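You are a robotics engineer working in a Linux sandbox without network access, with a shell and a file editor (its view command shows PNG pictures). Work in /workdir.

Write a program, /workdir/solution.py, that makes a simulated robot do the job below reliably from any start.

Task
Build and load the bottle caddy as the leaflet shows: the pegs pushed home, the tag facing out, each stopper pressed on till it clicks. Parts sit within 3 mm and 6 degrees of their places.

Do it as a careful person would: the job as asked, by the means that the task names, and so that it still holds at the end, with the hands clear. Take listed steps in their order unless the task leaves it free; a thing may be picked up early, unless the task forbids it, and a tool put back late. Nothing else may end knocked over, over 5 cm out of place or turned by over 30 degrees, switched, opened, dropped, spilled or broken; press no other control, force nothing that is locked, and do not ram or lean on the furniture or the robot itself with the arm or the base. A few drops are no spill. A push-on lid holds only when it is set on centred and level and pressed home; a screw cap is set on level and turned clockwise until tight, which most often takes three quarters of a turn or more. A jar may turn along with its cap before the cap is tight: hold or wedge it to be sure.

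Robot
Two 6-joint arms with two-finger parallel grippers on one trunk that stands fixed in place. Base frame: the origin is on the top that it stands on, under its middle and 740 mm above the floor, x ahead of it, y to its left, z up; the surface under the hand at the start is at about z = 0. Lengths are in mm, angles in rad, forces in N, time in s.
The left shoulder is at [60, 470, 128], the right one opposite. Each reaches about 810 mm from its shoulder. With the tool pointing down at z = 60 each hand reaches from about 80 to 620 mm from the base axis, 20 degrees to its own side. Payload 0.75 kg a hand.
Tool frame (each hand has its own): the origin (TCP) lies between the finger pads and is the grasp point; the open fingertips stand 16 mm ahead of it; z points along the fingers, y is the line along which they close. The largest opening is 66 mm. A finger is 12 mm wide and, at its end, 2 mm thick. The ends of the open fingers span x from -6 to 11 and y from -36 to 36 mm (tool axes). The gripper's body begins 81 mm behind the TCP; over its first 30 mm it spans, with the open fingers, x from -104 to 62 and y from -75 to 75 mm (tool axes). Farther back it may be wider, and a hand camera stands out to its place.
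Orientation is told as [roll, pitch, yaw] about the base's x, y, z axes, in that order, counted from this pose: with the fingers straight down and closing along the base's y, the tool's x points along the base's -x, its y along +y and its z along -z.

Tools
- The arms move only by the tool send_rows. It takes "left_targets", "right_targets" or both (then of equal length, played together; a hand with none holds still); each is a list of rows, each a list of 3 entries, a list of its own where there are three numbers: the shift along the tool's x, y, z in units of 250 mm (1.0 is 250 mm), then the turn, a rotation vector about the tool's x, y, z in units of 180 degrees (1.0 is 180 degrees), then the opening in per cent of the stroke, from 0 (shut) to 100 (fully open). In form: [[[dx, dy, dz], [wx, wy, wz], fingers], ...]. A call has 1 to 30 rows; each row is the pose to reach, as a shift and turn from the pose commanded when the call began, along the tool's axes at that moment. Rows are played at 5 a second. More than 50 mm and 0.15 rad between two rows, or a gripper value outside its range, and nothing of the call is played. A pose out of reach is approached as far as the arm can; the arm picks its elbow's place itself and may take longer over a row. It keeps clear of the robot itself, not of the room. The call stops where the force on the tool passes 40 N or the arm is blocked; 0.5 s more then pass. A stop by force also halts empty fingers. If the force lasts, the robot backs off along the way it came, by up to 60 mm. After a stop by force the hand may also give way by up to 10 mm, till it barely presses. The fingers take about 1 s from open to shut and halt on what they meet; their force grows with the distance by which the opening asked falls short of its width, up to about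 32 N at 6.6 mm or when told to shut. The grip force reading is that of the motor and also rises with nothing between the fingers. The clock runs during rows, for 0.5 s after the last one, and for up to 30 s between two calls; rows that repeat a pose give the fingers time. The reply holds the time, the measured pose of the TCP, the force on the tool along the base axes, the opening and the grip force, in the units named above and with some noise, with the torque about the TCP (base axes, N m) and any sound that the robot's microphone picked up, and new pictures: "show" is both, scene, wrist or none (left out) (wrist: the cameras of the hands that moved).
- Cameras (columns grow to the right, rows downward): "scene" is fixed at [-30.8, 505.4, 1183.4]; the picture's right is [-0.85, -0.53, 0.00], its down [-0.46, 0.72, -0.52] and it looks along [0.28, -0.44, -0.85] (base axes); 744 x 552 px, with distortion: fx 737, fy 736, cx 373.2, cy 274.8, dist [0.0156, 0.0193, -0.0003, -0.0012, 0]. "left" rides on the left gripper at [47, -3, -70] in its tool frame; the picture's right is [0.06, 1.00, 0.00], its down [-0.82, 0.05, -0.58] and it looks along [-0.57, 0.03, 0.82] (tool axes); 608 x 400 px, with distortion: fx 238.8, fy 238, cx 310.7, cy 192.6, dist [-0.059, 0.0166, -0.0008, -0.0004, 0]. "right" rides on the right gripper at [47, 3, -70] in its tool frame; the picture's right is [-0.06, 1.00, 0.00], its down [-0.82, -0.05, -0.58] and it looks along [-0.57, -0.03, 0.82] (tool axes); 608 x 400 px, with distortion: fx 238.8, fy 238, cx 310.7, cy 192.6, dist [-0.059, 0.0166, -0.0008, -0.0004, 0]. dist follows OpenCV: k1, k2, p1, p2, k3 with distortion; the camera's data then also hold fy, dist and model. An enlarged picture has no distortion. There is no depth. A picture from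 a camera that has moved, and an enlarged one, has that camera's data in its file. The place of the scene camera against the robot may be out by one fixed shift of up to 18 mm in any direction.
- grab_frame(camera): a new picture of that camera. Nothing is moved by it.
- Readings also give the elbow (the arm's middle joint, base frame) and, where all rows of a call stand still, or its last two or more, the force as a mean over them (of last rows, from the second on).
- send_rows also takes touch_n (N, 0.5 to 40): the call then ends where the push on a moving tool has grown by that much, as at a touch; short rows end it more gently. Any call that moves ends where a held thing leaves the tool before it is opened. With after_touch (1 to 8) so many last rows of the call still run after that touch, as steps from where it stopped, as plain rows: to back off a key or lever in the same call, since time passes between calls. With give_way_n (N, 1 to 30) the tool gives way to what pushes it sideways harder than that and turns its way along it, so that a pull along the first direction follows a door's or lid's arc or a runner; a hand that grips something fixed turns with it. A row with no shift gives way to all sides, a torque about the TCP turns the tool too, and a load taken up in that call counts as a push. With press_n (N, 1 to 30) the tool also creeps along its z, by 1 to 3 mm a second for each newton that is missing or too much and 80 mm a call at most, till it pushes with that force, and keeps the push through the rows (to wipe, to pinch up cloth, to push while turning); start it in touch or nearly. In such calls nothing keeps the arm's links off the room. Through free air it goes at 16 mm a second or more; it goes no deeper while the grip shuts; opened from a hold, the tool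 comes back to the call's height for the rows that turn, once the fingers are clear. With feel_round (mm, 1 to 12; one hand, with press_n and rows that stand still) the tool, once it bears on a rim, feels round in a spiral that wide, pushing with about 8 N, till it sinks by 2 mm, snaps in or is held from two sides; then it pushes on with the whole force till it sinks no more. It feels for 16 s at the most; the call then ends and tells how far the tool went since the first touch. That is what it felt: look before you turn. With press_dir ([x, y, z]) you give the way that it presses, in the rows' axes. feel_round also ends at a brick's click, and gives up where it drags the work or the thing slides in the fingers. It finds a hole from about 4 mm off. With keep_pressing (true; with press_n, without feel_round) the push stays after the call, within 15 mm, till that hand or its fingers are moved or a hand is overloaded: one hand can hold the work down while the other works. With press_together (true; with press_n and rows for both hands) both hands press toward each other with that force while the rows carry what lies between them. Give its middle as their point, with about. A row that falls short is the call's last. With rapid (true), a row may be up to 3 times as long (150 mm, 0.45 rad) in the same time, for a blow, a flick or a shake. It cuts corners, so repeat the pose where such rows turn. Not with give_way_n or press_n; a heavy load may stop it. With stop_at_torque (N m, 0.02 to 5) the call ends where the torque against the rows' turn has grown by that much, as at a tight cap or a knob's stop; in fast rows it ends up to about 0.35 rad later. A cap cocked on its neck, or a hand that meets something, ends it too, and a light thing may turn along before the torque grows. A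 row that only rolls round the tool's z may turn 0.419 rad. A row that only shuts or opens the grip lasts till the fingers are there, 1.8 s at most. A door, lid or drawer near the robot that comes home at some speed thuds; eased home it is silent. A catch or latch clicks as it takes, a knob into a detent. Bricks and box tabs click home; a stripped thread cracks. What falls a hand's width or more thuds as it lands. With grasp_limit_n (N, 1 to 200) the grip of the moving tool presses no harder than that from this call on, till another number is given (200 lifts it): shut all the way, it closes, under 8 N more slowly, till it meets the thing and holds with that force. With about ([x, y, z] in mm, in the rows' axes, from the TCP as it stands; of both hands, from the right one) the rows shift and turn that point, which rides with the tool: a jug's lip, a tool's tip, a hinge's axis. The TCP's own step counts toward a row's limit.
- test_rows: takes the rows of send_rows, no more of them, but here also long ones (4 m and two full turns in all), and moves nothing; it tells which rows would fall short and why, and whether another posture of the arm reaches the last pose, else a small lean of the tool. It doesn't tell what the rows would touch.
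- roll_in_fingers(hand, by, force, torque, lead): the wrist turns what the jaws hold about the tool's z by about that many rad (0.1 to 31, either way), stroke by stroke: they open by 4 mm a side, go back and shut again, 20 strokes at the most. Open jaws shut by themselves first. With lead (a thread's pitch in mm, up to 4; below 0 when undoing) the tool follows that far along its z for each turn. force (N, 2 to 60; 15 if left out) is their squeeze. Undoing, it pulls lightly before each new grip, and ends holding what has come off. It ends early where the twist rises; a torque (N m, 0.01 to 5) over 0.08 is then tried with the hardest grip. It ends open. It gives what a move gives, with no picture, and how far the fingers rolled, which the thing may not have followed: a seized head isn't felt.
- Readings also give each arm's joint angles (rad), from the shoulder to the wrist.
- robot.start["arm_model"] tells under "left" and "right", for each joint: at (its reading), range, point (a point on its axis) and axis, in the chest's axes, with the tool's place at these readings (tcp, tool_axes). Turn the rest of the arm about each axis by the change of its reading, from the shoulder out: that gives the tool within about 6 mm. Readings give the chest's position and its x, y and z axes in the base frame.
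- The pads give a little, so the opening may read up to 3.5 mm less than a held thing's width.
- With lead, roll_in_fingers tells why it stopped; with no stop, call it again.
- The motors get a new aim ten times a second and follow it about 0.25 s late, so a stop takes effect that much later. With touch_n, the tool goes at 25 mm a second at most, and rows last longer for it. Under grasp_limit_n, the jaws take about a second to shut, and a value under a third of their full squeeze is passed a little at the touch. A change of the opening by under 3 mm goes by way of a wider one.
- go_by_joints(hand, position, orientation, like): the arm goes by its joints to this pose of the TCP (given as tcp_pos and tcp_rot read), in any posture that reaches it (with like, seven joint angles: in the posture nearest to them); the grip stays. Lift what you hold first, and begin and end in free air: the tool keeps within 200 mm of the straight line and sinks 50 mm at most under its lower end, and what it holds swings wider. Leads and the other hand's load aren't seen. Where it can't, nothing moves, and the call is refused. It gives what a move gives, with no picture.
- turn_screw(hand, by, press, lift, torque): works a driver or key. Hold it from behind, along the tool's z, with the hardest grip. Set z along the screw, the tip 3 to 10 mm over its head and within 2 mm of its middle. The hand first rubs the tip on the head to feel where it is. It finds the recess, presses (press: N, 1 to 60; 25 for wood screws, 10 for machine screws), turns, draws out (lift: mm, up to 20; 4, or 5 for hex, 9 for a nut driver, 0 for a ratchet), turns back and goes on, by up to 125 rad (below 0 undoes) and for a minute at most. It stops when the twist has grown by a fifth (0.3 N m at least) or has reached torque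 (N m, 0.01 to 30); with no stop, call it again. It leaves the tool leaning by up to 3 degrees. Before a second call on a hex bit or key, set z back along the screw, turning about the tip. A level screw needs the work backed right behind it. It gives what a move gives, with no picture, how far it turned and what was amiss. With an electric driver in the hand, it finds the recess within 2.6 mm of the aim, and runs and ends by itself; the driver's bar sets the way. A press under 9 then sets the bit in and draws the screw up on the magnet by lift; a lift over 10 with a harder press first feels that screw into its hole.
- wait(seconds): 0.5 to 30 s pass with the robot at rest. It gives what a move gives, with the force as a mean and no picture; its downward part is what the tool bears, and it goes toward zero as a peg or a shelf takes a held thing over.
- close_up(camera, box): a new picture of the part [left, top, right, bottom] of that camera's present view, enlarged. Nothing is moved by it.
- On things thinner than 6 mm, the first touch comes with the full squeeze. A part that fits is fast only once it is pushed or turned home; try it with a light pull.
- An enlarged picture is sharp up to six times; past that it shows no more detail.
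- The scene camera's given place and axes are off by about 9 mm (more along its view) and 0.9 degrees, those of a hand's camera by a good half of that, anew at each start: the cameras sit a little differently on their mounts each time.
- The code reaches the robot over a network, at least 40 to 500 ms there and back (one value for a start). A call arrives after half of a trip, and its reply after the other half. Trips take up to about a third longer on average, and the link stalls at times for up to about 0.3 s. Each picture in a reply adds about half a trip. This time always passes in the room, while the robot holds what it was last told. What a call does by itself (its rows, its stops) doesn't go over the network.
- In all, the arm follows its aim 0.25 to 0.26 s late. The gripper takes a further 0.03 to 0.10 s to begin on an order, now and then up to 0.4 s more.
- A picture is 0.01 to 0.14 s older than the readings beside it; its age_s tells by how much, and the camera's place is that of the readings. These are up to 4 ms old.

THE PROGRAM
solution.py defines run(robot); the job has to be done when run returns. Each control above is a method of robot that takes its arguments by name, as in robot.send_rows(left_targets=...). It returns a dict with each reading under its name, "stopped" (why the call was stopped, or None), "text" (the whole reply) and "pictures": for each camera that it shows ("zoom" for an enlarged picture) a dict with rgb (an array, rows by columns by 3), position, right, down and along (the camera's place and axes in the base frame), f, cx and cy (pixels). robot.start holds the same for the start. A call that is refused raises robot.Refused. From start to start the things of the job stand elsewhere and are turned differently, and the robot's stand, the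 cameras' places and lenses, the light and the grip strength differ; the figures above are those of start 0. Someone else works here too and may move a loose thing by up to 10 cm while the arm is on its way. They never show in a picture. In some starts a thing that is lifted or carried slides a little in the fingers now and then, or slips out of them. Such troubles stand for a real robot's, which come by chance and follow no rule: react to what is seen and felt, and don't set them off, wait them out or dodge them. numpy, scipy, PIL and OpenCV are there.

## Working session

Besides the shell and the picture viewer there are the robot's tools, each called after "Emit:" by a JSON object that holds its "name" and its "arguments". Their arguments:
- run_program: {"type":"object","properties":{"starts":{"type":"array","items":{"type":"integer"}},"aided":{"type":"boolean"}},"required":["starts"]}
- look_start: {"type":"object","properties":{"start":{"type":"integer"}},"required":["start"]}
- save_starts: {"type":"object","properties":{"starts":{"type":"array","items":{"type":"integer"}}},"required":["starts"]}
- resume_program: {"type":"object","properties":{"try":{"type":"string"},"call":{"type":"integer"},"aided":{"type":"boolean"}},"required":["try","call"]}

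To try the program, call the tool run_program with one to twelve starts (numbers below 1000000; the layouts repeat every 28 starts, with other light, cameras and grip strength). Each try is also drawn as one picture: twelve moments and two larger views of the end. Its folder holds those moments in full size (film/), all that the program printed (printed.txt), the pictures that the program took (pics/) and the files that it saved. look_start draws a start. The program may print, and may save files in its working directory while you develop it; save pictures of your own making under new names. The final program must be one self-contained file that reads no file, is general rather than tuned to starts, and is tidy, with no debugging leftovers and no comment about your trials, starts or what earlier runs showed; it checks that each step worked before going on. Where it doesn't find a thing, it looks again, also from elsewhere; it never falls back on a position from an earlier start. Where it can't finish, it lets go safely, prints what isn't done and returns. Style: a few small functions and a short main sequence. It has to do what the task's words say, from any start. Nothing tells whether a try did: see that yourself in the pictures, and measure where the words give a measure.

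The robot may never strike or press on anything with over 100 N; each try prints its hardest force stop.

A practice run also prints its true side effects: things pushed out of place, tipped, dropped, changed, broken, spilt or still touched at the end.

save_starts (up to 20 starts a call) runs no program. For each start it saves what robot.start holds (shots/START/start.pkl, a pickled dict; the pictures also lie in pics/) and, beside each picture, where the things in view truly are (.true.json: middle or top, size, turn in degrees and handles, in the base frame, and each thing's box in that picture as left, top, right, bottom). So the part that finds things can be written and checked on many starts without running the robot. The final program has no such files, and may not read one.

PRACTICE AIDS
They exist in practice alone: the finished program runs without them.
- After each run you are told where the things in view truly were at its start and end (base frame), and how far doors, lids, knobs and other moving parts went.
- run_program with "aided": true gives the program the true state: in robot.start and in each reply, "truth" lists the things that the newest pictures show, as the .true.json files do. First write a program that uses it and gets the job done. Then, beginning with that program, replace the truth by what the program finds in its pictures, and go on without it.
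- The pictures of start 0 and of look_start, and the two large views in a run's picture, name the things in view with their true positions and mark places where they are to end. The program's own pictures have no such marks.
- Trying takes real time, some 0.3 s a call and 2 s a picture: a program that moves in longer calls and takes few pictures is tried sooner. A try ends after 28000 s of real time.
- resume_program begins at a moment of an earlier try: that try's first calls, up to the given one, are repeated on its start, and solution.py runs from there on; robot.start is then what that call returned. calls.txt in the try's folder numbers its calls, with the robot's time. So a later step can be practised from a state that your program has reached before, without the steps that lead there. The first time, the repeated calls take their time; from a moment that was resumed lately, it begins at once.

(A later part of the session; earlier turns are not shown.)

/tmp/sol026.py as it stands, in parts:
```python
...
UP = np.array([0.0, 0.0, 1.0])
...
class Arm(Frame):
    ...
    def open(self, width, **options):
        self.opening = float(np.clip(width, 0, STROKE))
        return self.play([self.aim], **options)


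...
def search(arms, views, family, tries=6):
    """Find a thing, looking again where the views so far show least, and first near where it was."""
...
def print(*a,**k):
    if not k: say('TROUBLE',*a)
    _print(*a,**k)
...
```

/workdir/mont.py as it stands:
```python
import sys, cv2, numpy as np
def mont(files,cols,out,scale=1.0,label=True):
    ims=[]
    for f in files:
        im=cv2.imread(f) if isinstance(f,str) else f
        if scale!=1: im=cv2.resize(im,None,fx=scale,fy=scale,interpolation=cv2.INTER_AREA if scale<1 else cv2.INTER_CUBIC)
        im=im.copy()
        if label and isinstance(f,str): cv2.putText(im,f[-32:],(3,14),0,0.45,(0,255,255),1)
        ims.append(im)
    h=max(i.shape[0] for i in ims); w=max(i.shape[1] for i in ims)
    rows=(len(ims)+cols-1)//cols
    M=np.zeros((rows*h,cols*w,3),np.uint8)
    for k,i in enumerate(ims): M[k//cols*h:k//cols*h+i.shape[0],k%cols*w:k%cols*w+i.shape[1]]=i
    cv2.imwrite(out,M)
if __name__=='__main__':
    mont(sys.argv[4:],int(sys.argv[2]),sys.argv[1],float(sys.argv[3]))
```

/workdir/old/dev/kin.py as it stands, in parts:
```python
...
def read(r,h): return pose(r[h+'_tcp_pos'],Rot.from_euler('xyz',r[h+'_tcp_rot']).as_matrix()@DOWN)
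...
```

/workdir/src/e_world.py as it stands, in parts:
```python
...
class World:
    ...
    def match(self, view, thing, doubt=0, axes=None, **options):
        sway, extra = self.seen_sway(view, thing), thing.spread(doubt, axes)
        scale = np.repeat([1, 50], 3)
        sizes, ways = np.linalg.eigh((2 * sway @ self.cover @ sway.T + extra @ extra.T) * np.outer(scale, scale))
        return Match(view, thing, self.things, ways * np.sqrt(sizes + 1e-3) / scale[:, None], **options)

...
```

```bash
cd /workdir && awk '/^== 3/,/^== end/' runs/026_start210/log.txt | cut -c1-130 | head -130
```

```text
== 3 peg 244 cpu 72
TAKE left peg [243. 334. 9.] c245
o55 c249 peg 0.83 /98 s1.4 [-1.4 0.3 0.1 0.1 -0.2 -0. ]  
o56 c251 peg 0.94 /100 s3.2 [-0.8 0.1 -0.5 -0. -1. -0.1]  
settle 0.6 in 1
c255 F [ 2. -0. 4.] 
o57 c257 peg 0.89 /81 s3.2 [ 3.6 -0.3 0.9 -0.6 -4.9 -1.4]  rel [ 29.6 195.1 -251.8 157.1 -0.5 -5. ]
o58 c260 caddy 0.98 /125 s1.1 [ 0.4 -1.8 -0.1 -0. -0. -0.2]  
o59 c262 caddy 0.94 /169 s1.0 [-0.1 -0.8 -0. -0.2 0.2 0.2]  
o59 c262 peg 0.97 /79 s2.5 [-2.5 -0.8 -1.1 1.1 2.9 0.3]  rel [ -8.8 -0.1 -55.6 0.2 2.2 -0.3]
o60 c263 caddy 1.00 /142 s1.0 [-0.5 -0.6 0.3 0. 0. -0.2]  
o60 c263 peg 0.94 /80 s1.5 [ 0.9 0.1 0.2 -0.3 -0.4 -0. ]  rel [ -9.4 0.9 -55.6 -0.3 2.4 -0.2]
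o61 c265 caddy 0.93 /151 s0.9 [-0.4 -0.6 -0.3 -0. 0.1 0.1]  
o61 c265 peg 0.95 /39 s1.5 [-0.1 -0.9 0.3 0.6 -0.6 0. ]  rel [ 4.2 1.1 -33.1 0.3 0.2 0.2]
o62 c266 caddy 0.98 /197 s0.5 [ 0. 0. 0.1 0.1 0. -0.1]  
o62 c266 peg 0.85 /60 s2.0 [ 0.4 0. -0.3 -0.1 -0.1 0.1]  rel [ 3.9 2.2 -32.3 0.2 0.2 0.1]
settle 0.7 in 3
c270 F [-6. 11. -0.] rel [ -0. -0.1 -21.3 0.3 0.3 -0.2]
o63 c271 caddy 0.99 /139 s1.5 [-4.9 -0.7 0. -0.1 0.1 0. ]  
o63 c271 peg 0.85 /26 s1.3 [-1.1 -0.1 -0.6 0.5 0. -0.1]  rel [ -0.9 -0.3 -26.5 0.4 0.5 -0.3]
o64 c272 caddy 0.97 /234 s0.7 [-0.1 0.3 0.1 0.1 0.1 -0. ]  
o64 c272 peg 0.86 /57 s2.2 [ 1.2 -0. 0.3 -0.2 -0.3 0.3]  rel [ -1.1 1.9 -25.6 0.2 0.6 -0.1]
c273 F [ 5. -12. -2.] rel [ -4.9 1.9 -35.8 0.1 0.3 -0.1]
o65 c275 caddy 0.96 /160 s0.6 [-0.5 -0.5 -0.2 -0.1 -0. 0. ]  
o65 c275 peg 0.97 /31 s1.2 [-0.4 -0.5 -0.2 0.6 -0.3 -0. ]  rel [ -0.7 0.9 -34.1 0.1 0. -0.2]
o66 c276 caddy 0.97 /209 s0.7 [ 0.3 0.2 0.2 -0. -0. -0. ]  
o66 c276 peg 0.90 /61 s2.2 [ 1.2 -0. 0.3 -0.2 -0.3 0.2]  rel [ -1. 2.9 -33.3 -0.1 0.2 -0. ]
settle 0.6 in 2
c279 F [-4. 10. -1.] rel [ 1.3 -1.4 -19.6 -0.2 0.2 -0.3]
o67 c280 caddy 0.94 /120 s1.9 [-6.3 0.3 -0.5 -0. -0.1 0.4]  
o67 c280 peg 0.78 0.81 0.85 /27 s0.3 [ 0.1 -0.2 -0.6 0.5 -0.4 -0.2]  rel [ 1.6 0.3 -26.1 0.2 0.1 -0.3]
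o68 c281 caddy 0.97 /239 s1.6 [-0.6 -0.3 0.4 0.1 0. -0. ]  
o68 c281 peg 0.93 /56 s1.8 [ 0.9 -0.1 0.2 -0.1 -0.4 0.1]  rel [ 1. 1.9 -25.7 0.1 0.1 -0.2]
c282 F [ 6. -12. -3.] rel [ -1.7 0.5 -34.9 0.2 -0.3 -0.5]
o69 c284 caddy 0.94 /140 s0.6 [-0.8 -0.2 -0.2 -0. 0. -0. ]  
o69 c284 peg 0.96 /25 s1.2 [-0.5 -0.3 0.4 0.6 -0.2 -0.3]  rel [ -1. -0.5 -32.9 0.4 -0.3 -0.3]
o70 c285 caddy 0.97 /220 s1.3 [ 0.4 -0.3 0.4 0. 0. -0. ]  
o70 c285 peg 0.76 0.90 /60 s1.1 [ 3.8 -0.2 -0.2 -0.4 -0.9 -1.2]  rel [ -1.9 1.1 -32.1 0.1 0. -0.1]
settle 0.9 in 2
c288 F [-2. 2. -0.] rel [ -1.2 -1.9 -18.3 0.3 0.1 -0. ]
o71 c289 caddy 0.95 /96 s1.1 [-3.8 -0.2 -0.2 -0. -0. 0.2]  
o71 c289 peg 0.89 /28 s0.8 [-0.6 -0.3 0.4 -0.2 0.3 -0.4]  rel [ -1.7 -1.3 -21.6 0.5 0.4 -0.2]
o72 c290 caddy 0.97 /247 s1.4 [ 0.6 0.3 0.5 0. 0. -0. ]  
o72 c290 peg 0.69 0.88 /49 s1.2 [ 4.6 -0.2 -0.5 0.7 0.8 -1.6]  rel [ 2.6 0.6 -20.8 1.2 1.5 -1.6]
c291 P [-3. 8. -2.] rel [ 2.2 1.1 -20. 0.2 0.7 -1. ]  
c292 P [-5. 12. -1.] rel [ 1.8 2. -18.2 0.4 0.5 -0.6]  
c293 P [-5. 12. -2.] rel [ 0.3 1.5 -15.3 0. 0.2 -0.7]  
c294 P [-5. 12. -3.] rel [ 0. 1.1 -12.4 -0.3 0.3 -0.5]  
c295 P [-5. 12. -2.] rel [ -0.3 2. -10.1 -0.4 -0. -0.1]  
c296 P [-5. 12. -3.] rel [-0.8 0.3 -5.7 0. -0.1 0.3]  
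c297 P [-2. 5. -3.] rel [-0.8 0.3 -5.5 -0.1 -0. 0.4]  
o73 c298 caddy 0.17 0.48 /67 s2.1 [-15.3 -9. 0.3 -0. -0.1 0.9] NOT SEEN 
o73 c298 peg 0.74 0.74 0.74 /19 s1.6 [-4. 0.3 -0. -0.1 -0.6 0.1]  rel [-4.7 0.5 -5.5 -0.1 -0.7 0.5]
o74 c299 caddy 0.34 0.98 /223 s10.8 [-10.6 -1.4 2.8 0. -1.4 -0.7] NOT SEEN 
o74 c299 peg 0.65 0.74 0.76 /33 s0.9 [ 3.1 -0.2 1.6 -1. -13.2 2. ]  rel [-5.1 2.2 -5.2 -0.4 -0.5 0.9]
TROUBLE peg: the peg isn't seen at the caddy
o75 c305 caddy 0.05 0.04 /92 s0.7 [ 0.4 0.7 -0.3 -0.1 -0. -0.1] NOT SEEN 
o76 c307 caddy 0.05 0.17 /157 s1.8 [ -6.9 15.1 0.5 -0. 0.1 -13.2] NOT SEEN 
o76 c307 peg 0.22 0.97 /72 s3.2 [-0.6 -1.3 -0.8 0. 21.8 0.6]  rel [ -4.5 1.5 -58. -0.1 21.3 -0.3]
o77 c308 caddy 0.04 0.02 /124 s0.9 [-3.4 -0.1 0.3 -0. -0. -0.2] NOT SEEN 
o77 c308 peg 0.87 /95 s1.6 [ 1.9 0.2 0.5 -0.7 -0.5 1.3]  rel [ -3.7 3.8 -57.8 -0.4 21.3 1. ]
TROUBLE peg: the peg isn't seen at the caddy
SET_ASIDE
PUT_DOWN left peg [165. 54. 9.] 6.123233995736766e-17
TROUBLE peg: the left arm can't reach there
o78 c313 caddy 0.02 0.01 /262 s1.2 [-0.7 -1.5 0.8 0. 0.1 0.3] NOT SEEN 
o79 c315 caddy 0.13 0.08 /162 s1.1 [ 0.5 -1.3 -0.5 0.2 -0. -2.6] NOT SEEN 
o79 c315 peg 0.97 /68 s1.1 [-1.6 -1. -0.4 0.2 0.2 0. ]  rel [ -7. 0.5 -56.1 0.3 -0.6 -0.6]
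o80 c316 caddy 0.02 0.03 /252 s1.2 [-5.9 9.1 0.1 0.1 0. 8.3] NOT SEEN 
o80 c316 peg 0.72 0.70 0.75 /57 s0.8 [ 1.3 -0.5 0.4 -1.2 -1.2 -0.6]  rel [ -6.8 2.5 -56.1 0. -0.7 -0.2]
TROUBLE peg: the peg isn't seen at the caddy
SET_ASIDE
PUT_DOWN left peg [ 465. -258. 9.] 6.123233995736764e-17
TROUBLE peg: the left arm can't reach there
o81 c320 caddy 0.03 0.03 /208 s1.1 [-0. 1.2 -0.4 0.2 -0. -0. ] NOT SEEN 
o82 c322 caddy 0.11 0.05 /148 s1.4 [-4. 2.8 -0.4 0.1 0.1 -2.5] NOT SEEN 
o82 c322 peg 0.96 /81 s1.1 [-1.3 -1.2 -0.1 0.3 0.1 -0. ]  rel [ -5.3 0.8 -56.7 0.3 -0.5 -0.2]
o83 c323 caddy 0.01 0.06 /179 s1.6 [ -2.5 -22.4 -0.5 -0.2 -0.1 -1.2] NOT SEEN 
o83 c323 peg 0.73 0.72 0.77 /60 s0.8 [ 1.3 -0.4 0.3 -1.2 -1.1 -0.9]  rel [ -4.9 2.8 -57.1 -0. -0.5 0. ]
TROUBLE peg: the peg isn't seen at the caddy
SET_ASIDE
PUT_DOWN left peg [ 211. -347. 9.] 6.123233995736766e-17
TROUBLE peg: the left arm can't reach there
o84 c327 caddy 0.03 0.02 /251 s1.0 [-0.3 0.6 0.5 0.3 0.1 0.1] NOT SEEN 
o85 c329 caddy 0.06 0.22 /126 s1.4 [-11.3 9. -0.2 0.1 0. -10.4] NOT SEEN 
o85 c329 peg 0.95 /82 s1.9 [-2.2 -1.8 0.6 0.3 -0.1 0.1]  rel [ -4.8 0.4 -56.1 0.1 -0.5 -0.1]
o86 c330 caddy 0.02 0.04 /231 s1.8 [ 5.7 23.9 -0.3 0.1 -0.1 -6.9] NOT SEEN 
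o86 c330 peg 0.72 0.73 0.78 /59 s0.7 [ 1.6 -0.3 0. -0.9 -0.9 -1. ]  rel [ -4.9 2.6 -56.5 -0.3 -0.5 -0.1]
TROUBLE peg: the peg isn't seen at the caddy
TROUBLE Stopped, as too many attempts went wrong. Not done: peg, tag, bottle, bottle, bottle, bottle, stopper, stopper, stopper, s
SET_ASIDE
PUT_DOWN left peg [490. 79. 9.] 6.123233995736766e-17
SET_ASIDE
PUT_DOWN left peg [172. 36. 9.] 6.123233995736765e-17
== end 337 cpu 95
```

View /workdir/runs/026_start210/film.png

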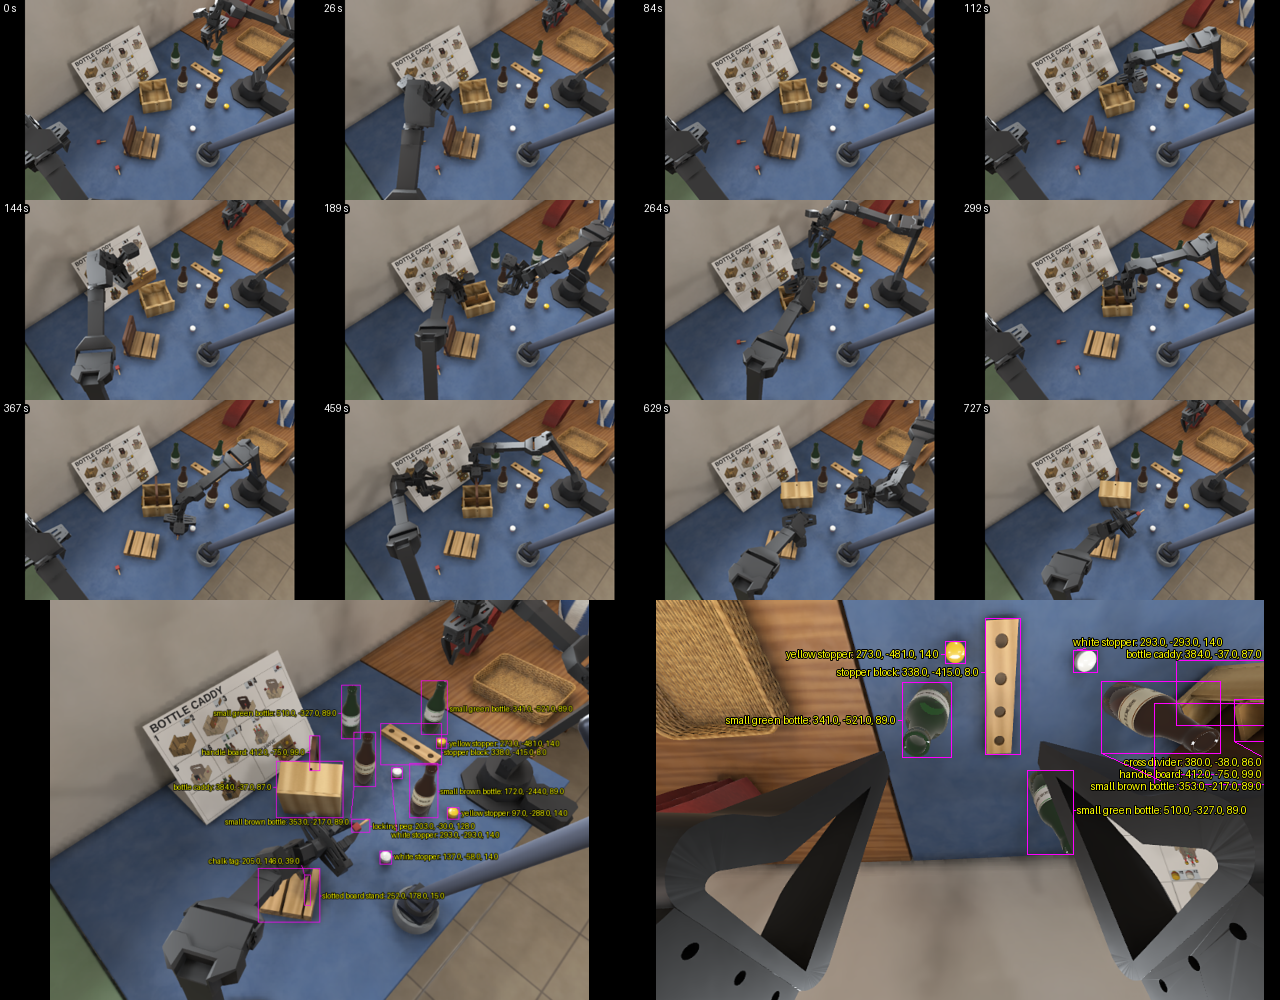

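```bash
cd /workdir && sed -n 296,308p runs/026_start210/calls.txt | cut -c1-260; ls runs/026_start210 | head -30; rm -f v/a.png; python3 mont.py v/a.png 3 0.6 runs/026_start210/o_07{0,1,2,3,4,5}.png
```

```text
296 595.4 s send_rows
297 597.7 s send_rows
298 598.1 s close_up
299 599.1 s close_up
300 604.8 s send_rows
301 605.9 s send_rows
302 611.0 s send_rows
303 618.9 s send_rows
304 623.0 s send_rows
305 623.5 s close_up
306 628.5 s send_rows
307 629.0 s close_up
308 630.0 s close_up
calls.txt
ck.txt
film
film.png
log.txt
o_001.png
o_002.png
o_003.png
o_004.png
o_005.png
o_006.png
o_007.png
o_008.png
o_009.png
o_010.png
o_011.png
o_012.png
o_013.png
o_014.png
o_015.png
o_016.png
o_017.png
o_018.png
o_019.png
o_020.png
o_021.png
o_022.png
o_023.png
o_024.png
o_025.png
```

View /workdir/v/a.png

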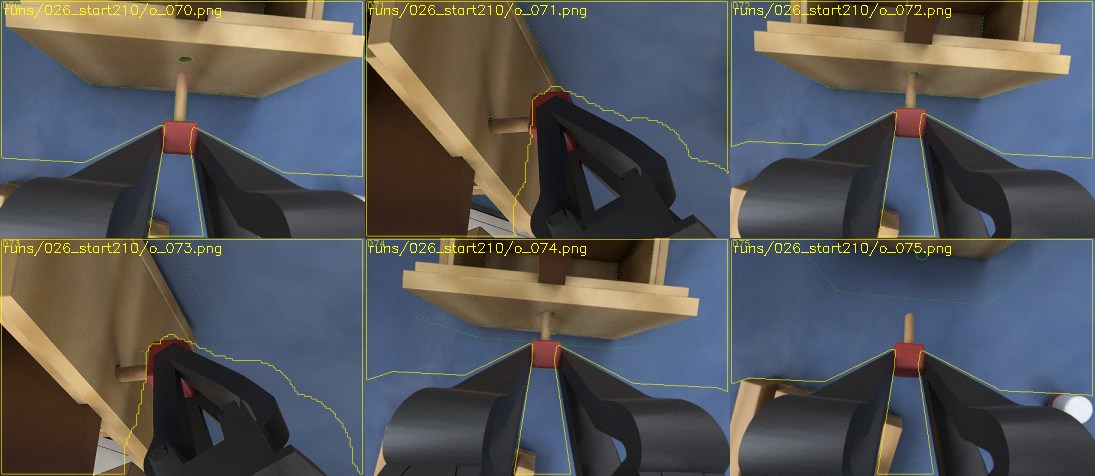

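```bash
cd /workdir && grep -n -A8 "^PEG\b\|^PEG =" src/b_shapes.py | head -30; grep -n -B1 -A12 "^CADDY" src/b_shapes.py; cat src/e_world.py; cat > dev/s2.py <<'E'
import re,sys,glob
for d in sorted(glob.glob(sys.argv[1])):
    L=open(d+'/log.txt').read().split('\n'); on=False; out=[]; mv=0
    for i,l in enumerate(L):
        if l.startswith('=='):
            if on: print(d[-8:],' '.join(out))
            on=' peg ' in l; out=[]
        if not on: continue
        m=re.search(r'rel \[(.*?)\]',l); z=float(m.group(1).split()[2]) if m else None
        if l.startswith('settle') : out.append('s')
        if re.match(r'o\d+ c\d+ caddy',l):
            v=[float(x) for x in re.search(r'\[(.*?)\]',l).group(1).split()]
            n=(v[0]**2+v[1]**2)**.5
            if n>2.5: out.append('(%.0f%s)'%(n,'!' if 'NOT' in l else ''))
        if re.match(r'o\d+ c\d+ peg',l) and z and -29<z<5 and not re.match(r'o\d',L[i+1]): out.append('%.1f'%-z)
        if ' P ' in l and ' P ' not in L[i-1]: out.append('P')
        if l.startswith('BRACED'): out.append('B')
        if l.startswith('RESULT'): out.append('R')
E
python3 dev/s2.py 'runs/026*'
```

```text
164:PEG = Shape([part for half in 7.45 + 1.3 * np.eye(3) for part in block(*np.outer(half, (-1, 1)), RED)],
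165-            [(3, 8.6, WOOD), (3, 32, WOOD), (1.8, 34, WOOD), (0, 34, WOOD)], spacing=1.2, rounded=True)
166-STRIP = Shape(block((-22, 22), (-100, 100), (0, 16), WOOD))
167-BOTTLES = {glass: bottle_shape(glass) for glass in (BROWN, GREEN)}
168-STOPPERS = {cap: stopper_shape(cap) for cap in (YELLOW, WHITE)}
169-LEAFLET = Shape(block((-210, 210), (0, 3), (0, 297), WHITE), spacing=8)
170-LEAFLET_FOOT = Shape(block((-210, 210), (0, 190), (0, 2), WHITE), spacing=8)
171-ROOM = Shape(block((-2000, 0), (-2000, 2000), (-500, 0), TABLE) + block((0, 500), (-2000, 2000), (0, 900), TABLE)
172-             + block((-2000, 0), (660, 2000), (0, 200), TABLE, "y"), spacing=4000)
145-
146:CADDY = Drilled(block((-78, 78), (-77, 77), (0, 8), WOOD)
147-                + block((69, 78), (-77, 77), (8, 85.8), WOOD, "x")
148-                + block((64.1, 69), (6.7, 71), (8, 85.8), WOOD, "xy")
149-                + block((-69, 69), (71, 77), (8, 59.7), WOOD, "y")
150-                + block((3.7, 64.1), (67.1, 71), (8, 59.7), WOOD, "xy")
151-                + block((25.8, 28.8), (-84.6, -77), (18, 46), BRASS, "x")
152-                + block((21.8, 25.8), (-84.6, -82.2), (18, 46), BRASS, "x")
153-                + block((-28.8, 28.8), (-84.6, -77), (15, 18), BRASS))
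154-STAND = Shape(block((-60, 60), (-75, 75), (0, 8), WOOD)
155-              + [part for ys in ((-75, -57.7), (-52.3, -8.7), (-1.3, 43.3), (56.7, 75))
156-                 for part in block((-60, 60), ys, (8, 29.6), WOOD)])
157-DIVIDER = Shape(block((-70.3, 70.3), (-2.95, 2.95), (0, 33), WOOD)
158-                + block((6.9, 70.3), (-2.95, 2.95), (33, 66), WOOD, "x"), spacing=2)


# ---------------------------------------------------------------- what is believed to be where

ADRIFT = (100, 100, 0.2, 0.1, 0.1, 40)
RATTLED = (1.5, 0.7, 0.3, 2, 0.5, 0.7)
NUDGED = (4, 4, 0, 0, 0, 3)
SHOVED = (15, 15, 0, 0, 0, 10)


class World:
    """A Kalman filter over the poses of the things and the errors of arms and cameras."""

    def __init__(self):
        self.frames, self.cover, self.heard = [], np.zeros((0, 0)), []
        self.room, self.overhead = Thing("room", ROOM, shift(640)), None
        self.things = [self.room, Thing("post", POST, np.eye(4)), Thing("pole", POLE, shift(z=60) @ turn(y=-18 * DEG)),
                       Thing("foot", FOOT, shift(60, 470)), Thing("foot", FOOT, shift(60, -470))]

    def all(self, *shapes):
        return [thing for thing in self.things if thing.shape in shapes]

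    def family(self, thing):
        return [thing] + [other for other in self.things if other.parent is thing]

    def slots(self, frame):
        if frame not in self.frames:
            self.frames.append(frame)
            self.cover = np.pad(self.cover, (0, 6))
        return slice(6 * self.frames.index(frame), 6 * self.frames.index(frame) + 6)

    def loosen(self, frame, doubt, axes=None, keep=1.0):
        """Keep a share of the frame's error and add a new doubt to it."""
        slots, spread = self.slots(frame), frame.spread(doubt, axes)
        self.cover[slots] *= keep
        self.cover[:, slots] *= keep
        self.cover[slots, slots] += spread @ spread.T
        return frame

    def place(self, thing, local, doubt, parent=None, axes=None):
        """Begin afresh with a thing's pose."""
        thing.local, thing.parent = local, parent
        if thing not in self.things:
            self.things.append(thing)
        return self.loosen(thing, doubt, axes, keep=0)

    def sway(self, frame):
        """How the frame moves with each of the errors."""
        sway = np.zeros((6, len(self.cover))) if frame.parent is None else self.sway(frame.parent)
        if frame in self.frames:
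            sway[:, self.slots(frame)] += frame.effects()
        return sway

    def seen_sway(self, view, thing):
        return adjoint(inverse(thing.pose)) @ (self.sway(thing) - self.sway(view.camera))

    def match(self, view, thing, doubt=0, axes=None, **options):
        sway, extra = self.seen_sway(view, thing), thing.spread(doubt, axes)
        scale = np.repeat([1, 50], 3)
        sizes, ways = np.linalg.eigh((2 * sway @ self.cover @ sway.T + extra @ extra.T) * np.outer(scale, scale))
        return Match(view, thing, self.things, ways * np.sqrt(sizes + 1e-3) / scale[:, None], **options)

    def learn(self, view, thing, match):
        """Correct all poses by what a match shows."""
        sway = self.seen_sway(view, thing)
        gain = self.cover @ sway.T @ np.linalg.inv(np.eye(6) + match.weight @ sway @ self.cover @ sway.T)
        errors = gain @ (match.weight @ to_twist(inverse(thing.pose) @ match.found.pose) + match.pull)
        self.cover -= gain @ match.weight @ sway @ self.cover
        self.cover = (self.cover + self.cover.T) / 2
        for frame, error in zip(self.frames, errors.reshape(-1, 6)):
            frame.correct(error)
        view.pose = view.camera.pose

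    def observe(self, view, thing, *doubts, axes=None):
        """Learn from a view of a thing that may have moved by one of the doubts; tells whether it was seen."""
        needed, best = 0.6, None
        for doubt in doubts or [0]:
            match = self.match(view, thing, doubt, axes)
            merit = (match.count >= 14) * match.share - 0.08 * max(0, match.surprise - 3)
            if merit > needed:
                needed, best = merit + 0.18, (doubt, match)
            needed = max(needed, merit + 0.1)
            if needed > 0.98:
                break
        if best:
            self.learn(view, self.loosen(thing, best[0], axes), best[1])
        return best is not None
start196 s s s s (5) 25.7 s 18.8 P 5.6 B s P (3) R s 1.1 B s P R
start196 s s s 26.0 s 19.1 P 7.6 B s P (7) R
start198 s (3) s 19.3 P 7.3 B (3) s P (6) R
start198 s s s 18.9 P 4.5 B s P R
start199 s s 17.3 P 4.7 B s P (5) R
start199 s s s 19.1 P 5.0 B s P R
start203 s s 16.8 P 4.5 B (3) s P (8) R
start203 s s s s 17.5 P 6.4 B s P R
start206 s s s 26.8 s 26.2 s 20.4 P 3.5 B s P R
start206 s s s 18.2 P 4.7 B s P (4) R
start209 s (5) s 19.6 P 7.1 B s P (7) R s 0.7 B s P R
start209 s s s s (3) 22.7 s 19.9 P (14) 17.4 B (5) s P (8!) (7) 0.5 B (4) s P (4) R s 0.1 B s P (5) R s -0.5 B s P R
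start210 s s s s (3) 26.1 s 26.2 s 24.8 s 20.1 P 0.4 B s P R
start210 s s (5) 25.6 s (6) 25.7 s (4) 20.8 P (18!) (11!) 5.2 (17!) (3!) (11!) (5!) (23!) (14!) (25!)
start215 s s 17.1 P (3) 8.3 B s P R
start215 s s s s 24.9 s 19.0 P 6.6 B (3) s P R
start216 s s 18.2 P 2.8 B s P (19) R s 1.2 B s P (7) R s -0.5 B s P (3) R
start216 s s s s 18.4 P 6.7 B s P (4) R
start217 s s s 18.5 P 6.1 B s P R s 0.1 B s P (4) R
start217 s (3) s 20.1 P 10.1 B s P R
start220 s s 26.0 s (3) 25.6 s 21.2 P (4!) 8.6 B (3) s P (3) R
start220 s s s s 20.3 P 5.5 B s P (3) R
start222 s s 19.6 P 5.6 B s P R s 0.5 B s P R
start222 s s s 17.4 P 5.7 B s P (3) R
```

```bash
cd /workdir
grep -n -B45 -A25 "TROUBLE bottle" runs/026_start217/log.txt | cut -c1-125 | head -150
```

```text
273-settle 0.2 in 1
274-c285 F [ 10. -20. 2.] rel [ 0.9 0.9 27.6 1.6 0. 0.2]
275-c286 F [-1. -2. 2.] rel [ 1.5 2.1 19.7 1.3 -0.2 0. ]
276-o64 c287 caddy 0.83 /316 s0.3 [ 0.1 0.1 -0.2 -0. 0. 0. ]  
277-o64 c287 tag 0.85 /101 s0.9 [-0.7 -0.6 -0.3 -0.1 0.3 -0.2]  rel [ 0.8 1.6 19.1 1.1 0.1 -0.2]
278-o65 c288 caddy 0.90 /128 s1.4 [ 0.1 -0.5 0.4 -0.1 -0.1 -0.3]  
279-o65 c288 tag 1.00 /73 s1.4 [-0. -0. 0.7 -0.1 0.1 0.2]  rel [ 0. 0.7 19.3 1. 0.2 0.1]
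280-c289 F [ 0. -2. 5.] rel [2.1 0.1 7.1 0.8 0. 0.1]
281-LET_GO tag tool y in caddy [-0. 1.] [2.1 0.1 7.1]
282-c290 F [ 2. -4. 4.] rel [ 3.3 0.1 3.2 0.7 -0. 0.2]
283-o66 c292 caddy 0.86 /295 s1.6 [ 0.3 -0.1 -0.4 -0. 0. 0.1]  
284-o66 c292 tag 0.98 /118 s3.0 [ 1.3 0.9 -7.7 2.1 -0.2 -0.2]  
285-RESULT tag [ 0.4 -0.5 1.3 2. -0.2 -0.3] [] TRUE lk tag tilt 2 yaw 39.0 z [22.0, 84.0]
286-== 5 bottle 292 cpu 76
287-TAKE left brown bottle [ 363. -134. 89.] c293
288-o67 c297 bottle 0.79 0.79 0.79 /136 s1.2 [ 0.3 0.1 0.2 -0.2 -0.2 -0.1]  
289-o68 c299 bottle 0.78 0.76 0.76 /105 s1.1 [ 0.2 0.3 0.3 -0.1 -0.1 0. ]  
290-settle 0.3 in 0
291-c302 F [ 0. -1. 1.] 
292-o69 c304 bottle 0.72 0.72 0.71 /89 s1.5 [-1.3 1.5 0.6 1.1 -0.3 -0. ]  rel [ -33.4 -285.1 14.3 1. 0.6 -2.1]
293-o70 c307 caddy 1.00 /15 s0.1 [-0.1 0.1 -0. 0. 0. 0. ]  
294-o71 c309 caddy 0.88 /291 s0.4 [-0.6 0.5 -0.1 0.1 0.1 0.1]  
295-o71 c309 bottle 0.84 /205 s2.1 [ 0.1 -2.4 -2.6 -0.5 0.7 0.3]  rel [ -4.4 29.6 104.8 0.3 -0.4 0. ]
296-settle 0.8 in 2
297-o72 c313 caddy 0.96 /268 s0.7 [-0.2 0.1 0.5 0.1 -0.1 0. ]  
298-o72 c313 bottle 0.73 0.74 0.73 /184 s1.0 [-0. -0.5 -0.7 0.3 0.1 -0.1]  rel [-1.1 -0.4 90.4 -0.1 0.2 0.2]
299-settle 0.7 in 3
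300-o73 c318 caddy 0.94 /264 s0.5 [-0.3 0. 0.3 0. -0.1 -0. ]  
301-o73 c318 bottle 0.79 0.80 0.79 /184 s0.9 [ 0.2 -1.7 -1. -0.1 -0.1 0.2]  rel [ 0.9 0.7 83.6 0.2 -0.3 -0.1]
302-settle 1.0 in 0
303-o74 c320 caddy 0.96 /239 s0.6 [-0.3 0.1 0.4 0. -0. 0. ]  
304-o74 c320 bottle 0.79 0.82 0.82 /128 s0.6 [-0.6 2. 0.8 0.8 0.3 -0.5]  rel [-1.7 -0.2 37.8 -0.1 0.3 -0.1]
305-o75 c321 caddy 0.00 /0 s0.0 [0. 0. 0. 0. 0. 0.] NOT SEEN 
306-o75 c321 bottle 0.77 0.77 0.68 /87 s1.1 [ 0.3 -0. 1.2 0.1 -0.1 -0. ]  rel [-2.6 0.3 37.5 -0.1 0.3 -0.3]
307-settle 0.9 in 0
308-o76 c323 caddy 0.97 /248 s1.2 [-0.5 0.1 0.7 0. -0.1 -0.1]  
309-o76 c323 bottle 0.67 0.69 0.74 /115 s1.2 [ 2.5 -9.2 -1.8 -3.5 -1. 2. ]  rel [-1.5 -0.9 6.8 -0.3 0.7 -0.1]
310-settle 0.5 in 0
311-LET_GO brown bottle tool y in caddy [0.9 0.5] [0.1 0.3 2.3]
312-c325 F [-1. 0. 4.] rel [ 1. -2.1 2.9 -0.5 -0.3 -0.2]
313-o77 c326 caddy 0.97 /247 s1.1 [-0.3 -0.2 0.5 0. -0.1 -0.1]  
314-o77 c326 bottle 0.58 /88 s0.5 [-0.6 0.6 -0.2 0. 0.1 -0. ] NOT SEEN at [0.1 0.3]
315-o78 c328 caddy 0.99 /248 s0.8 [-0.3 0.1 0.4 0.1 -0. 0. ]  
316-o78 c328 bottle 0.79 0.77 /131 s1.7 [ 0.4 -3.6 -0.1 0. 0.1 -0. ]  at [3.6 0.8]
317-RESULT brown bottle [ 0.8 -3.6 0. 0. 0.1 -0.4] [] TRUE bottle tilt 0 yaw 122.0 z [8.0, 186.0]
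318:TROUBLE bottle: the brown bottle doesn't sit right
319-TAKE left brown bottle [208. 112. 97.] c330
320-o79 c334 caddy 0.93 /273 s1.2 [-0.7 1.2 -0.4 0.4 0.1 0.1]  
321-o79 c334 bottle 0.64 /187 s2.6 [ 0.2 1.4 0.8 0.4 -0.3 0. ]  at [2.4 0.5]
322-o80 c336 caddy 0.93 /264 s1.7 [-0. -0.1 0.3 -0.3 0. 0. ]  
323-o80 c336 bottle 0.65 /188 s1.9 [ 0.7 0.2 0.7 0.1 -0.3 0. ]  at [2.3 0.5]
324-settle 0.8 in 0
325-c339 F [-0. 1. 5.] 
326-o81 c341 bottle 0.69 0.67 0.58 /178 s0.9 [-0.2 1.3 0.1 0.7 -0.3 -0. ]  rel [ 3.3 4.1 3. 0.7 0.8 -0.4]
327-o82 c344 caddy 0.83 /452 s0.6 [-0. 0.5 -0. -0.1 -0.2 -0.1]  
328-o82 c344 bottle 0.71 0.70 0.70 /72 s0.6 [ 1. 0.9 -0.2 0.2 -0.1 0. ]  rel [ 1.9 1.8 5.9 0.3 1.1 -0.2]
329-o83 c345 caddy 0.95 /211 s1.7 [ 1.2 0.1 0.2 -0.1 -0. -0. ]  
330-o83 c345 bottle 0.69 0.68 0.60 /180 s2.2 [-0.2 1.1 -0.9 0.3 -0.1 -0. ]  rel [ 2.5 1.8 6.8 0.2 1. -0.3]
331-settle 0.7 in 1
332-o84 c348 caddy 0.83 /443 s0.9 [ 0.1 0.3 -0.3 0. -0.1 0. ]  
333-o84 c348 bottle 0.72 0.73 0.73 /64 s0.8 [ 2.4 -0.2 -1.7 0.2 -0.6 -0.1]  rel [-0.4 0.6 7.2 0.3 0. -0.2]
334-settle 0.6 in 3
335-LET_GO brown bottle tool y in caddy [1. 0.] [ 0.2 -0.5 2. ]
336-c353 F [ 2. -5. 1.] rel [-2.5 4.5 1.4 0.4 0.3 0.3]
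337-o85 c354 caddy 0.83 /431 s0.7 [ 0.2 0.1 -0.3 0. -0.1 0. ]  
338-o85 c354 bottle 0.77 /77 s0.7 [-0.5 -1.6 0.2 -0.1 0. -0. ]  at [ 1.9 -1. ]
339-c355 F [ 2. -7. 4.] 
340-settle 0.7 in 1
341-LET_GO brown bottle tool y in caddy [1. 0.] [ 0.4 -0.2 1.8]
342-c359 F [ 2. -5. 1.] rel [ 1.3 -0.5 1.7 -0.3 -0.1 0.4]
343-o86 c360 caddy 0.83 /441 s1.1 [-0.3 0.1 -0.4 0. -0. 0. ]  
--
392-== 7 bottle 427 cpu 94
393-TAKE left green bottle [387. -6. 89.] c428
394-o102 c432 bottle 0.79 0.78 0.76 /172 s0.9 [-0.3 0.5 -0.3 0.2 0.2 -0. ]  
395-o103 c434 bottle 0.78 0.80 0.77 /162 s0.6 [-0.4 0.2 -0.2 0.1 0. -0.1]  
396-settle 0.7 in 1
397-c438 F [-7. 11. 0.] 
398-o104 c440 bottle 0.78 0.78 0.77 /139 s0.7 [ 0.2 -0. 1.1 0.3 -0. 0. ]  rel [ 131. -202.3 14.6 0.5 0. 0.7]
399-o105 c443 caddy 0.95 /22 s0.5 [-0.2 -0.2 0.5 -0. -0. -0. ]  
400-o106 c446 caddy 0.93 /200 s0.9 [-0.7 0.4 -1. 0.1 0. -0.1]  
401-o106 c446 bottle 0.82 /205 s1.1 [ 0.2 0.3 -0.8 0.1 -0.4 0.1]  rel [ -1.7 32.8 112.4 -0. 0.4 -0. ]
402-settle 0.3 in 1
403-o107 c449 caddy 0.94 /376 s0.6 [ 0.2 -0. -0.2 0.1 -0.1 0.1]  
404-o107 c449 bottle 0.79 0.78 0.79 /191 s0.5 [-0.4 -0. 0.5 0.1 0.1 -0. ]  rel [-0.5 0. 90.9 0.2 0.1 -0.3]
405-settle 0.4 in 2
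406-o108 c453 caddy 0.93 /390 s0.6 [ 0.2 0. -0.1 0. -0.1 0. ]  
407-o108 c453 bottle 0.83 /184 s0.3 [-0.2 0.2 -0.2 0. 0. -0. ]  rel [-0.1 -0.1 83.8 0. 0. 0.3]
408-settle 0.8 in 1
409-o109 c456 caddy 0.94 /372 s0.8 [ 0.1 0.2 -0.1 0. -0.1 -0. ]  
410-o109 c456 bottle 0.80 0.82 0.81 /157 s0.8 [-2. 1.1 0.2 0.3 1. -0.3]  rel [-0.5 0.5 34.4 0.3 0.3 0. ]
411-o110 c457 caddy 1.00 /39 s0.4 [ 0.1 -0.2 0.2 -0. -0. -0.1]  
412-o110 c457 bottle 0.76 0.77 0.78 /138 s0.2 [ 1.3 0.7 -0.2 0.6 -0.5 0.2]  rel [ 1. 1.7 33.1 0.3 -0.2 0. ]
413-settle 1.3 in 3
414-o111 c462 caddy 0.94 /343 s1.0 [ 0.3 -0. 0.1 0. -0.1 0. ]  
415-o111 c462 bottle 0.80 0.81 0.67 /122 s0.7 [-1.2 0.5 1.4 0.4 0.6 -0.2]  rel [ 0.4 1.3 5.6 0.5 -0.1 0.1]
416-settle 1.0 in 1
417-LET_GO green bottle tool y in caddy [1. 0.] [ 0.2 -0.9 2.6]
418-c465 F [ 0. -6. -2.] rel [ 1.3 -2.3 3.2 -0.7 -0. -0.1]
419-o112 c466 caddy 0.95 /308 s0.9 [ 0.1 -0.1 -0.1 -0. -0.1 -0. ]  
420-o112 c466 bottle 0.76 /115 s1.2 [ 1. -0.8 0.6 0.2 0.1 0. ]  at [ 1.7 -1.9]
421-c467 F [ 0. -9. 2.] 
422-settle 1.6 in 6
423-LET_GO green bottle tool y in caddy [ 1. -0.] [0.2 1. 1. ]
424-c476 F [-0. 6. -3.] rel [-1.2 -0.5 2.4 0.1 0.1 -0. ]
425-o113 c477 caddy 0.95 /313 s1.3 [ 0.4 -0.3 -0.1 -0. -0.1 0. ]  
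426-o113 c477 bottle 0.70 /111 s1.2 [-0.8 -0.6 0.6 0.2 0.1 0. ]  at [-0.1 0.1]
427-o114 c479 caddy 0.92 /293 s0.9 [ 0.2 -0.1 -0.4 -0. -0. 0. ]  
428-o114 c479 bottle 0.69 0.70 /155 s0.5 [ 1.4 -0.4 1.6 -0.3 -1.3 -0. ]  at [-0. 0.1]
429-RESULT green bottle [-0. 0.1 0. 0.1 -0.1 -0.1] [] TRUE bottle tilt 0 yaw -59.0 z [8.0, 186.0]
430-== 8 bottle 479 cpu 101
431-TAKE right brown bottle [ 540. -181. 89.] c480
432-o115 c484 bottle 0.55 0.55 0.55 /107 s1.5 [-0.1 -0.4 -0.4 -0.2 -0.2 0.2] NOT SEEN 
433-LOOK_FOR brown bottle [ 540. -181. 89.] c484
434-o116 c486 bottle 0.87 /237 s0.6 [-0.1 -0.2 -0.2 0.1 -0.1 -0. ]  
435-o117 c486 bottle 0.53 /93 s1.0 [ 0.9 -1. -0.1 -0.2 -0.3 0. ] NOT SEEN 
436-found brown bottle [ 539. -181. 89.] 0.66 2
437:TROUBLE bottle: the brown bottle was not where it had been
438-TAKE right brown bottle [ 539. -181. 89.] c489
439-o118 c492 bottle 0.62 0.61 0.61 /94 s1.0 [ 0.9 -0.6 -0.7 -0.2 -0.2 -0. ]  
440-o119 c494 bottle 0.83 /59 s1.9 [ 0.7 0.2 -1.5 0. -0.2 0.1]  
441-settle 0.6 in 0
442-c497 F [2. 2. 4.] 
443-o120 c499 bottle 0.55 0.62 0.62 /32 s1.8 [-3.6 4.2 -7.9 0.3 1. 0.2] NOT SEEN rel [ 136.1 -362.1 13.2 -0.1 0.4 12.5]
444-o121 c501 caddy 0.90 /100 s0.6 [-0.6 0.8 0.1 0.1 0.1 0.1]  
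445-o122 c504 caddy 0.87 /377 s0.7 [ 0. 0.5 0.7 0. 0. -0. ]  
446-o122 c504 bottle 0.78 0.78 0.78 /187 s0.8 [ 0.2 0.7 1.8 0.3 -0.2 -0. ]  rel [ 0.7 -33.7 110.9 -0.1 -0.8 -0.3]
447-settle 0.7 in 1
448-o123 c507 caddy 0.87 /401 s0.3 [ 0.1 -0. 0.3 0. -0. 0. ]  
449-o123 c507 bottle 0.81 /168 s1.2 [-0. -0.2 0.4 -0.1 -0.4 -0. ]  rel [ 0.1 0.2 89.5 -0.3 0.3 0.6]
450-settle 0.6 in 0
451-o124 c509 caddy 0.88 /398 s0.4 [-0.1 -0. 0.4 0. 0. 0. ]  
452-o124 c509 bottle 0.77 0.78 0.77 /165 s0.6 [-0.1 0.1 -0.9 -0.1 -0.2 -0.1]  rel [ 0.6 0.1 82. -0.3 0.1 -0. ]
453-settle 1.0 in 1
454-o125 c512 caddy 0.89 /395 s0.5 [ 0.1 -0.1 0.4 0. 0. -0. ]  
455-o125 c512 bottle 0.71 0.74 0.75 /117 s1.6 [ 1.8 -1.3 -1. -1.1 -1.5 -0.6]  rel [ 2.5 -1. 35.3 -0.8 -1.1 -0.5]
456-o126 c513 caddy 0.88 /118 s0.4 [-0.4 -0.3 -0. 0. 0. 0.1]  
457-o126 c513 bottle 0.71 0.54 0.68 /34 s2.0 [-0.4 0.3 -1.8 -0.4 -0. -0. ]  rel [ 1.2 -1.2 34.5 -1.1 -1.1 -0.6]
458-settle 0.6 in 1
459-o127 c516 caddy 0.88 /337 s0.9 [-0.1 -0.3 0.6 -0.1 0.1 -0. ]  
460-o127 c516 bottle 0.71 0.70 0.62 /72 s0.6 [-0.4 -0.5 -0.8 -0.2 0.1 0. ]  rel [-0.1 -1.4 6.5 -0.4 0. 0.1]
461-settle 0.5 in 6
462-LET_GO brown bottle tool y in caddy [1. 0.] [-0.4 0.5 2.2]
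463-c524 F [1. 2. 3.] rel [ 1.5 -6. 0.3 -0.6 0. -0.4]
464-o128 c525 caddy 0.86 /329 s0.7 [ 0. -0.2 0.6 -0. 0. 0. ]  
465-o128 c525 bottle 0.52 /65 s1.4 [-3.3 2.2 -0.3 -0.1 0.1 -0. ] NOT SEEN at [-0.4 0.5]
466-o129 c527 caddy 0.82 /234 s0.9 [ 0.1 -0.1 -0.2 -0.1 0. -0.1]  
467-o129 c527 bottle 0.67 0.67 /116 s2.3 [-3.5 1.4 -0.1 -0.4 0.2 0. ]  at [-3.8 2. ]
468-RESULT brown bottle [-3.8 2. 0. -0.3 0.2 0.2] [] TRUE bottle tilt 0 yaw -117.0 z [8.0, 186.0]
469:TROUBLE bottle: the brown bottle doesn't sit right
```

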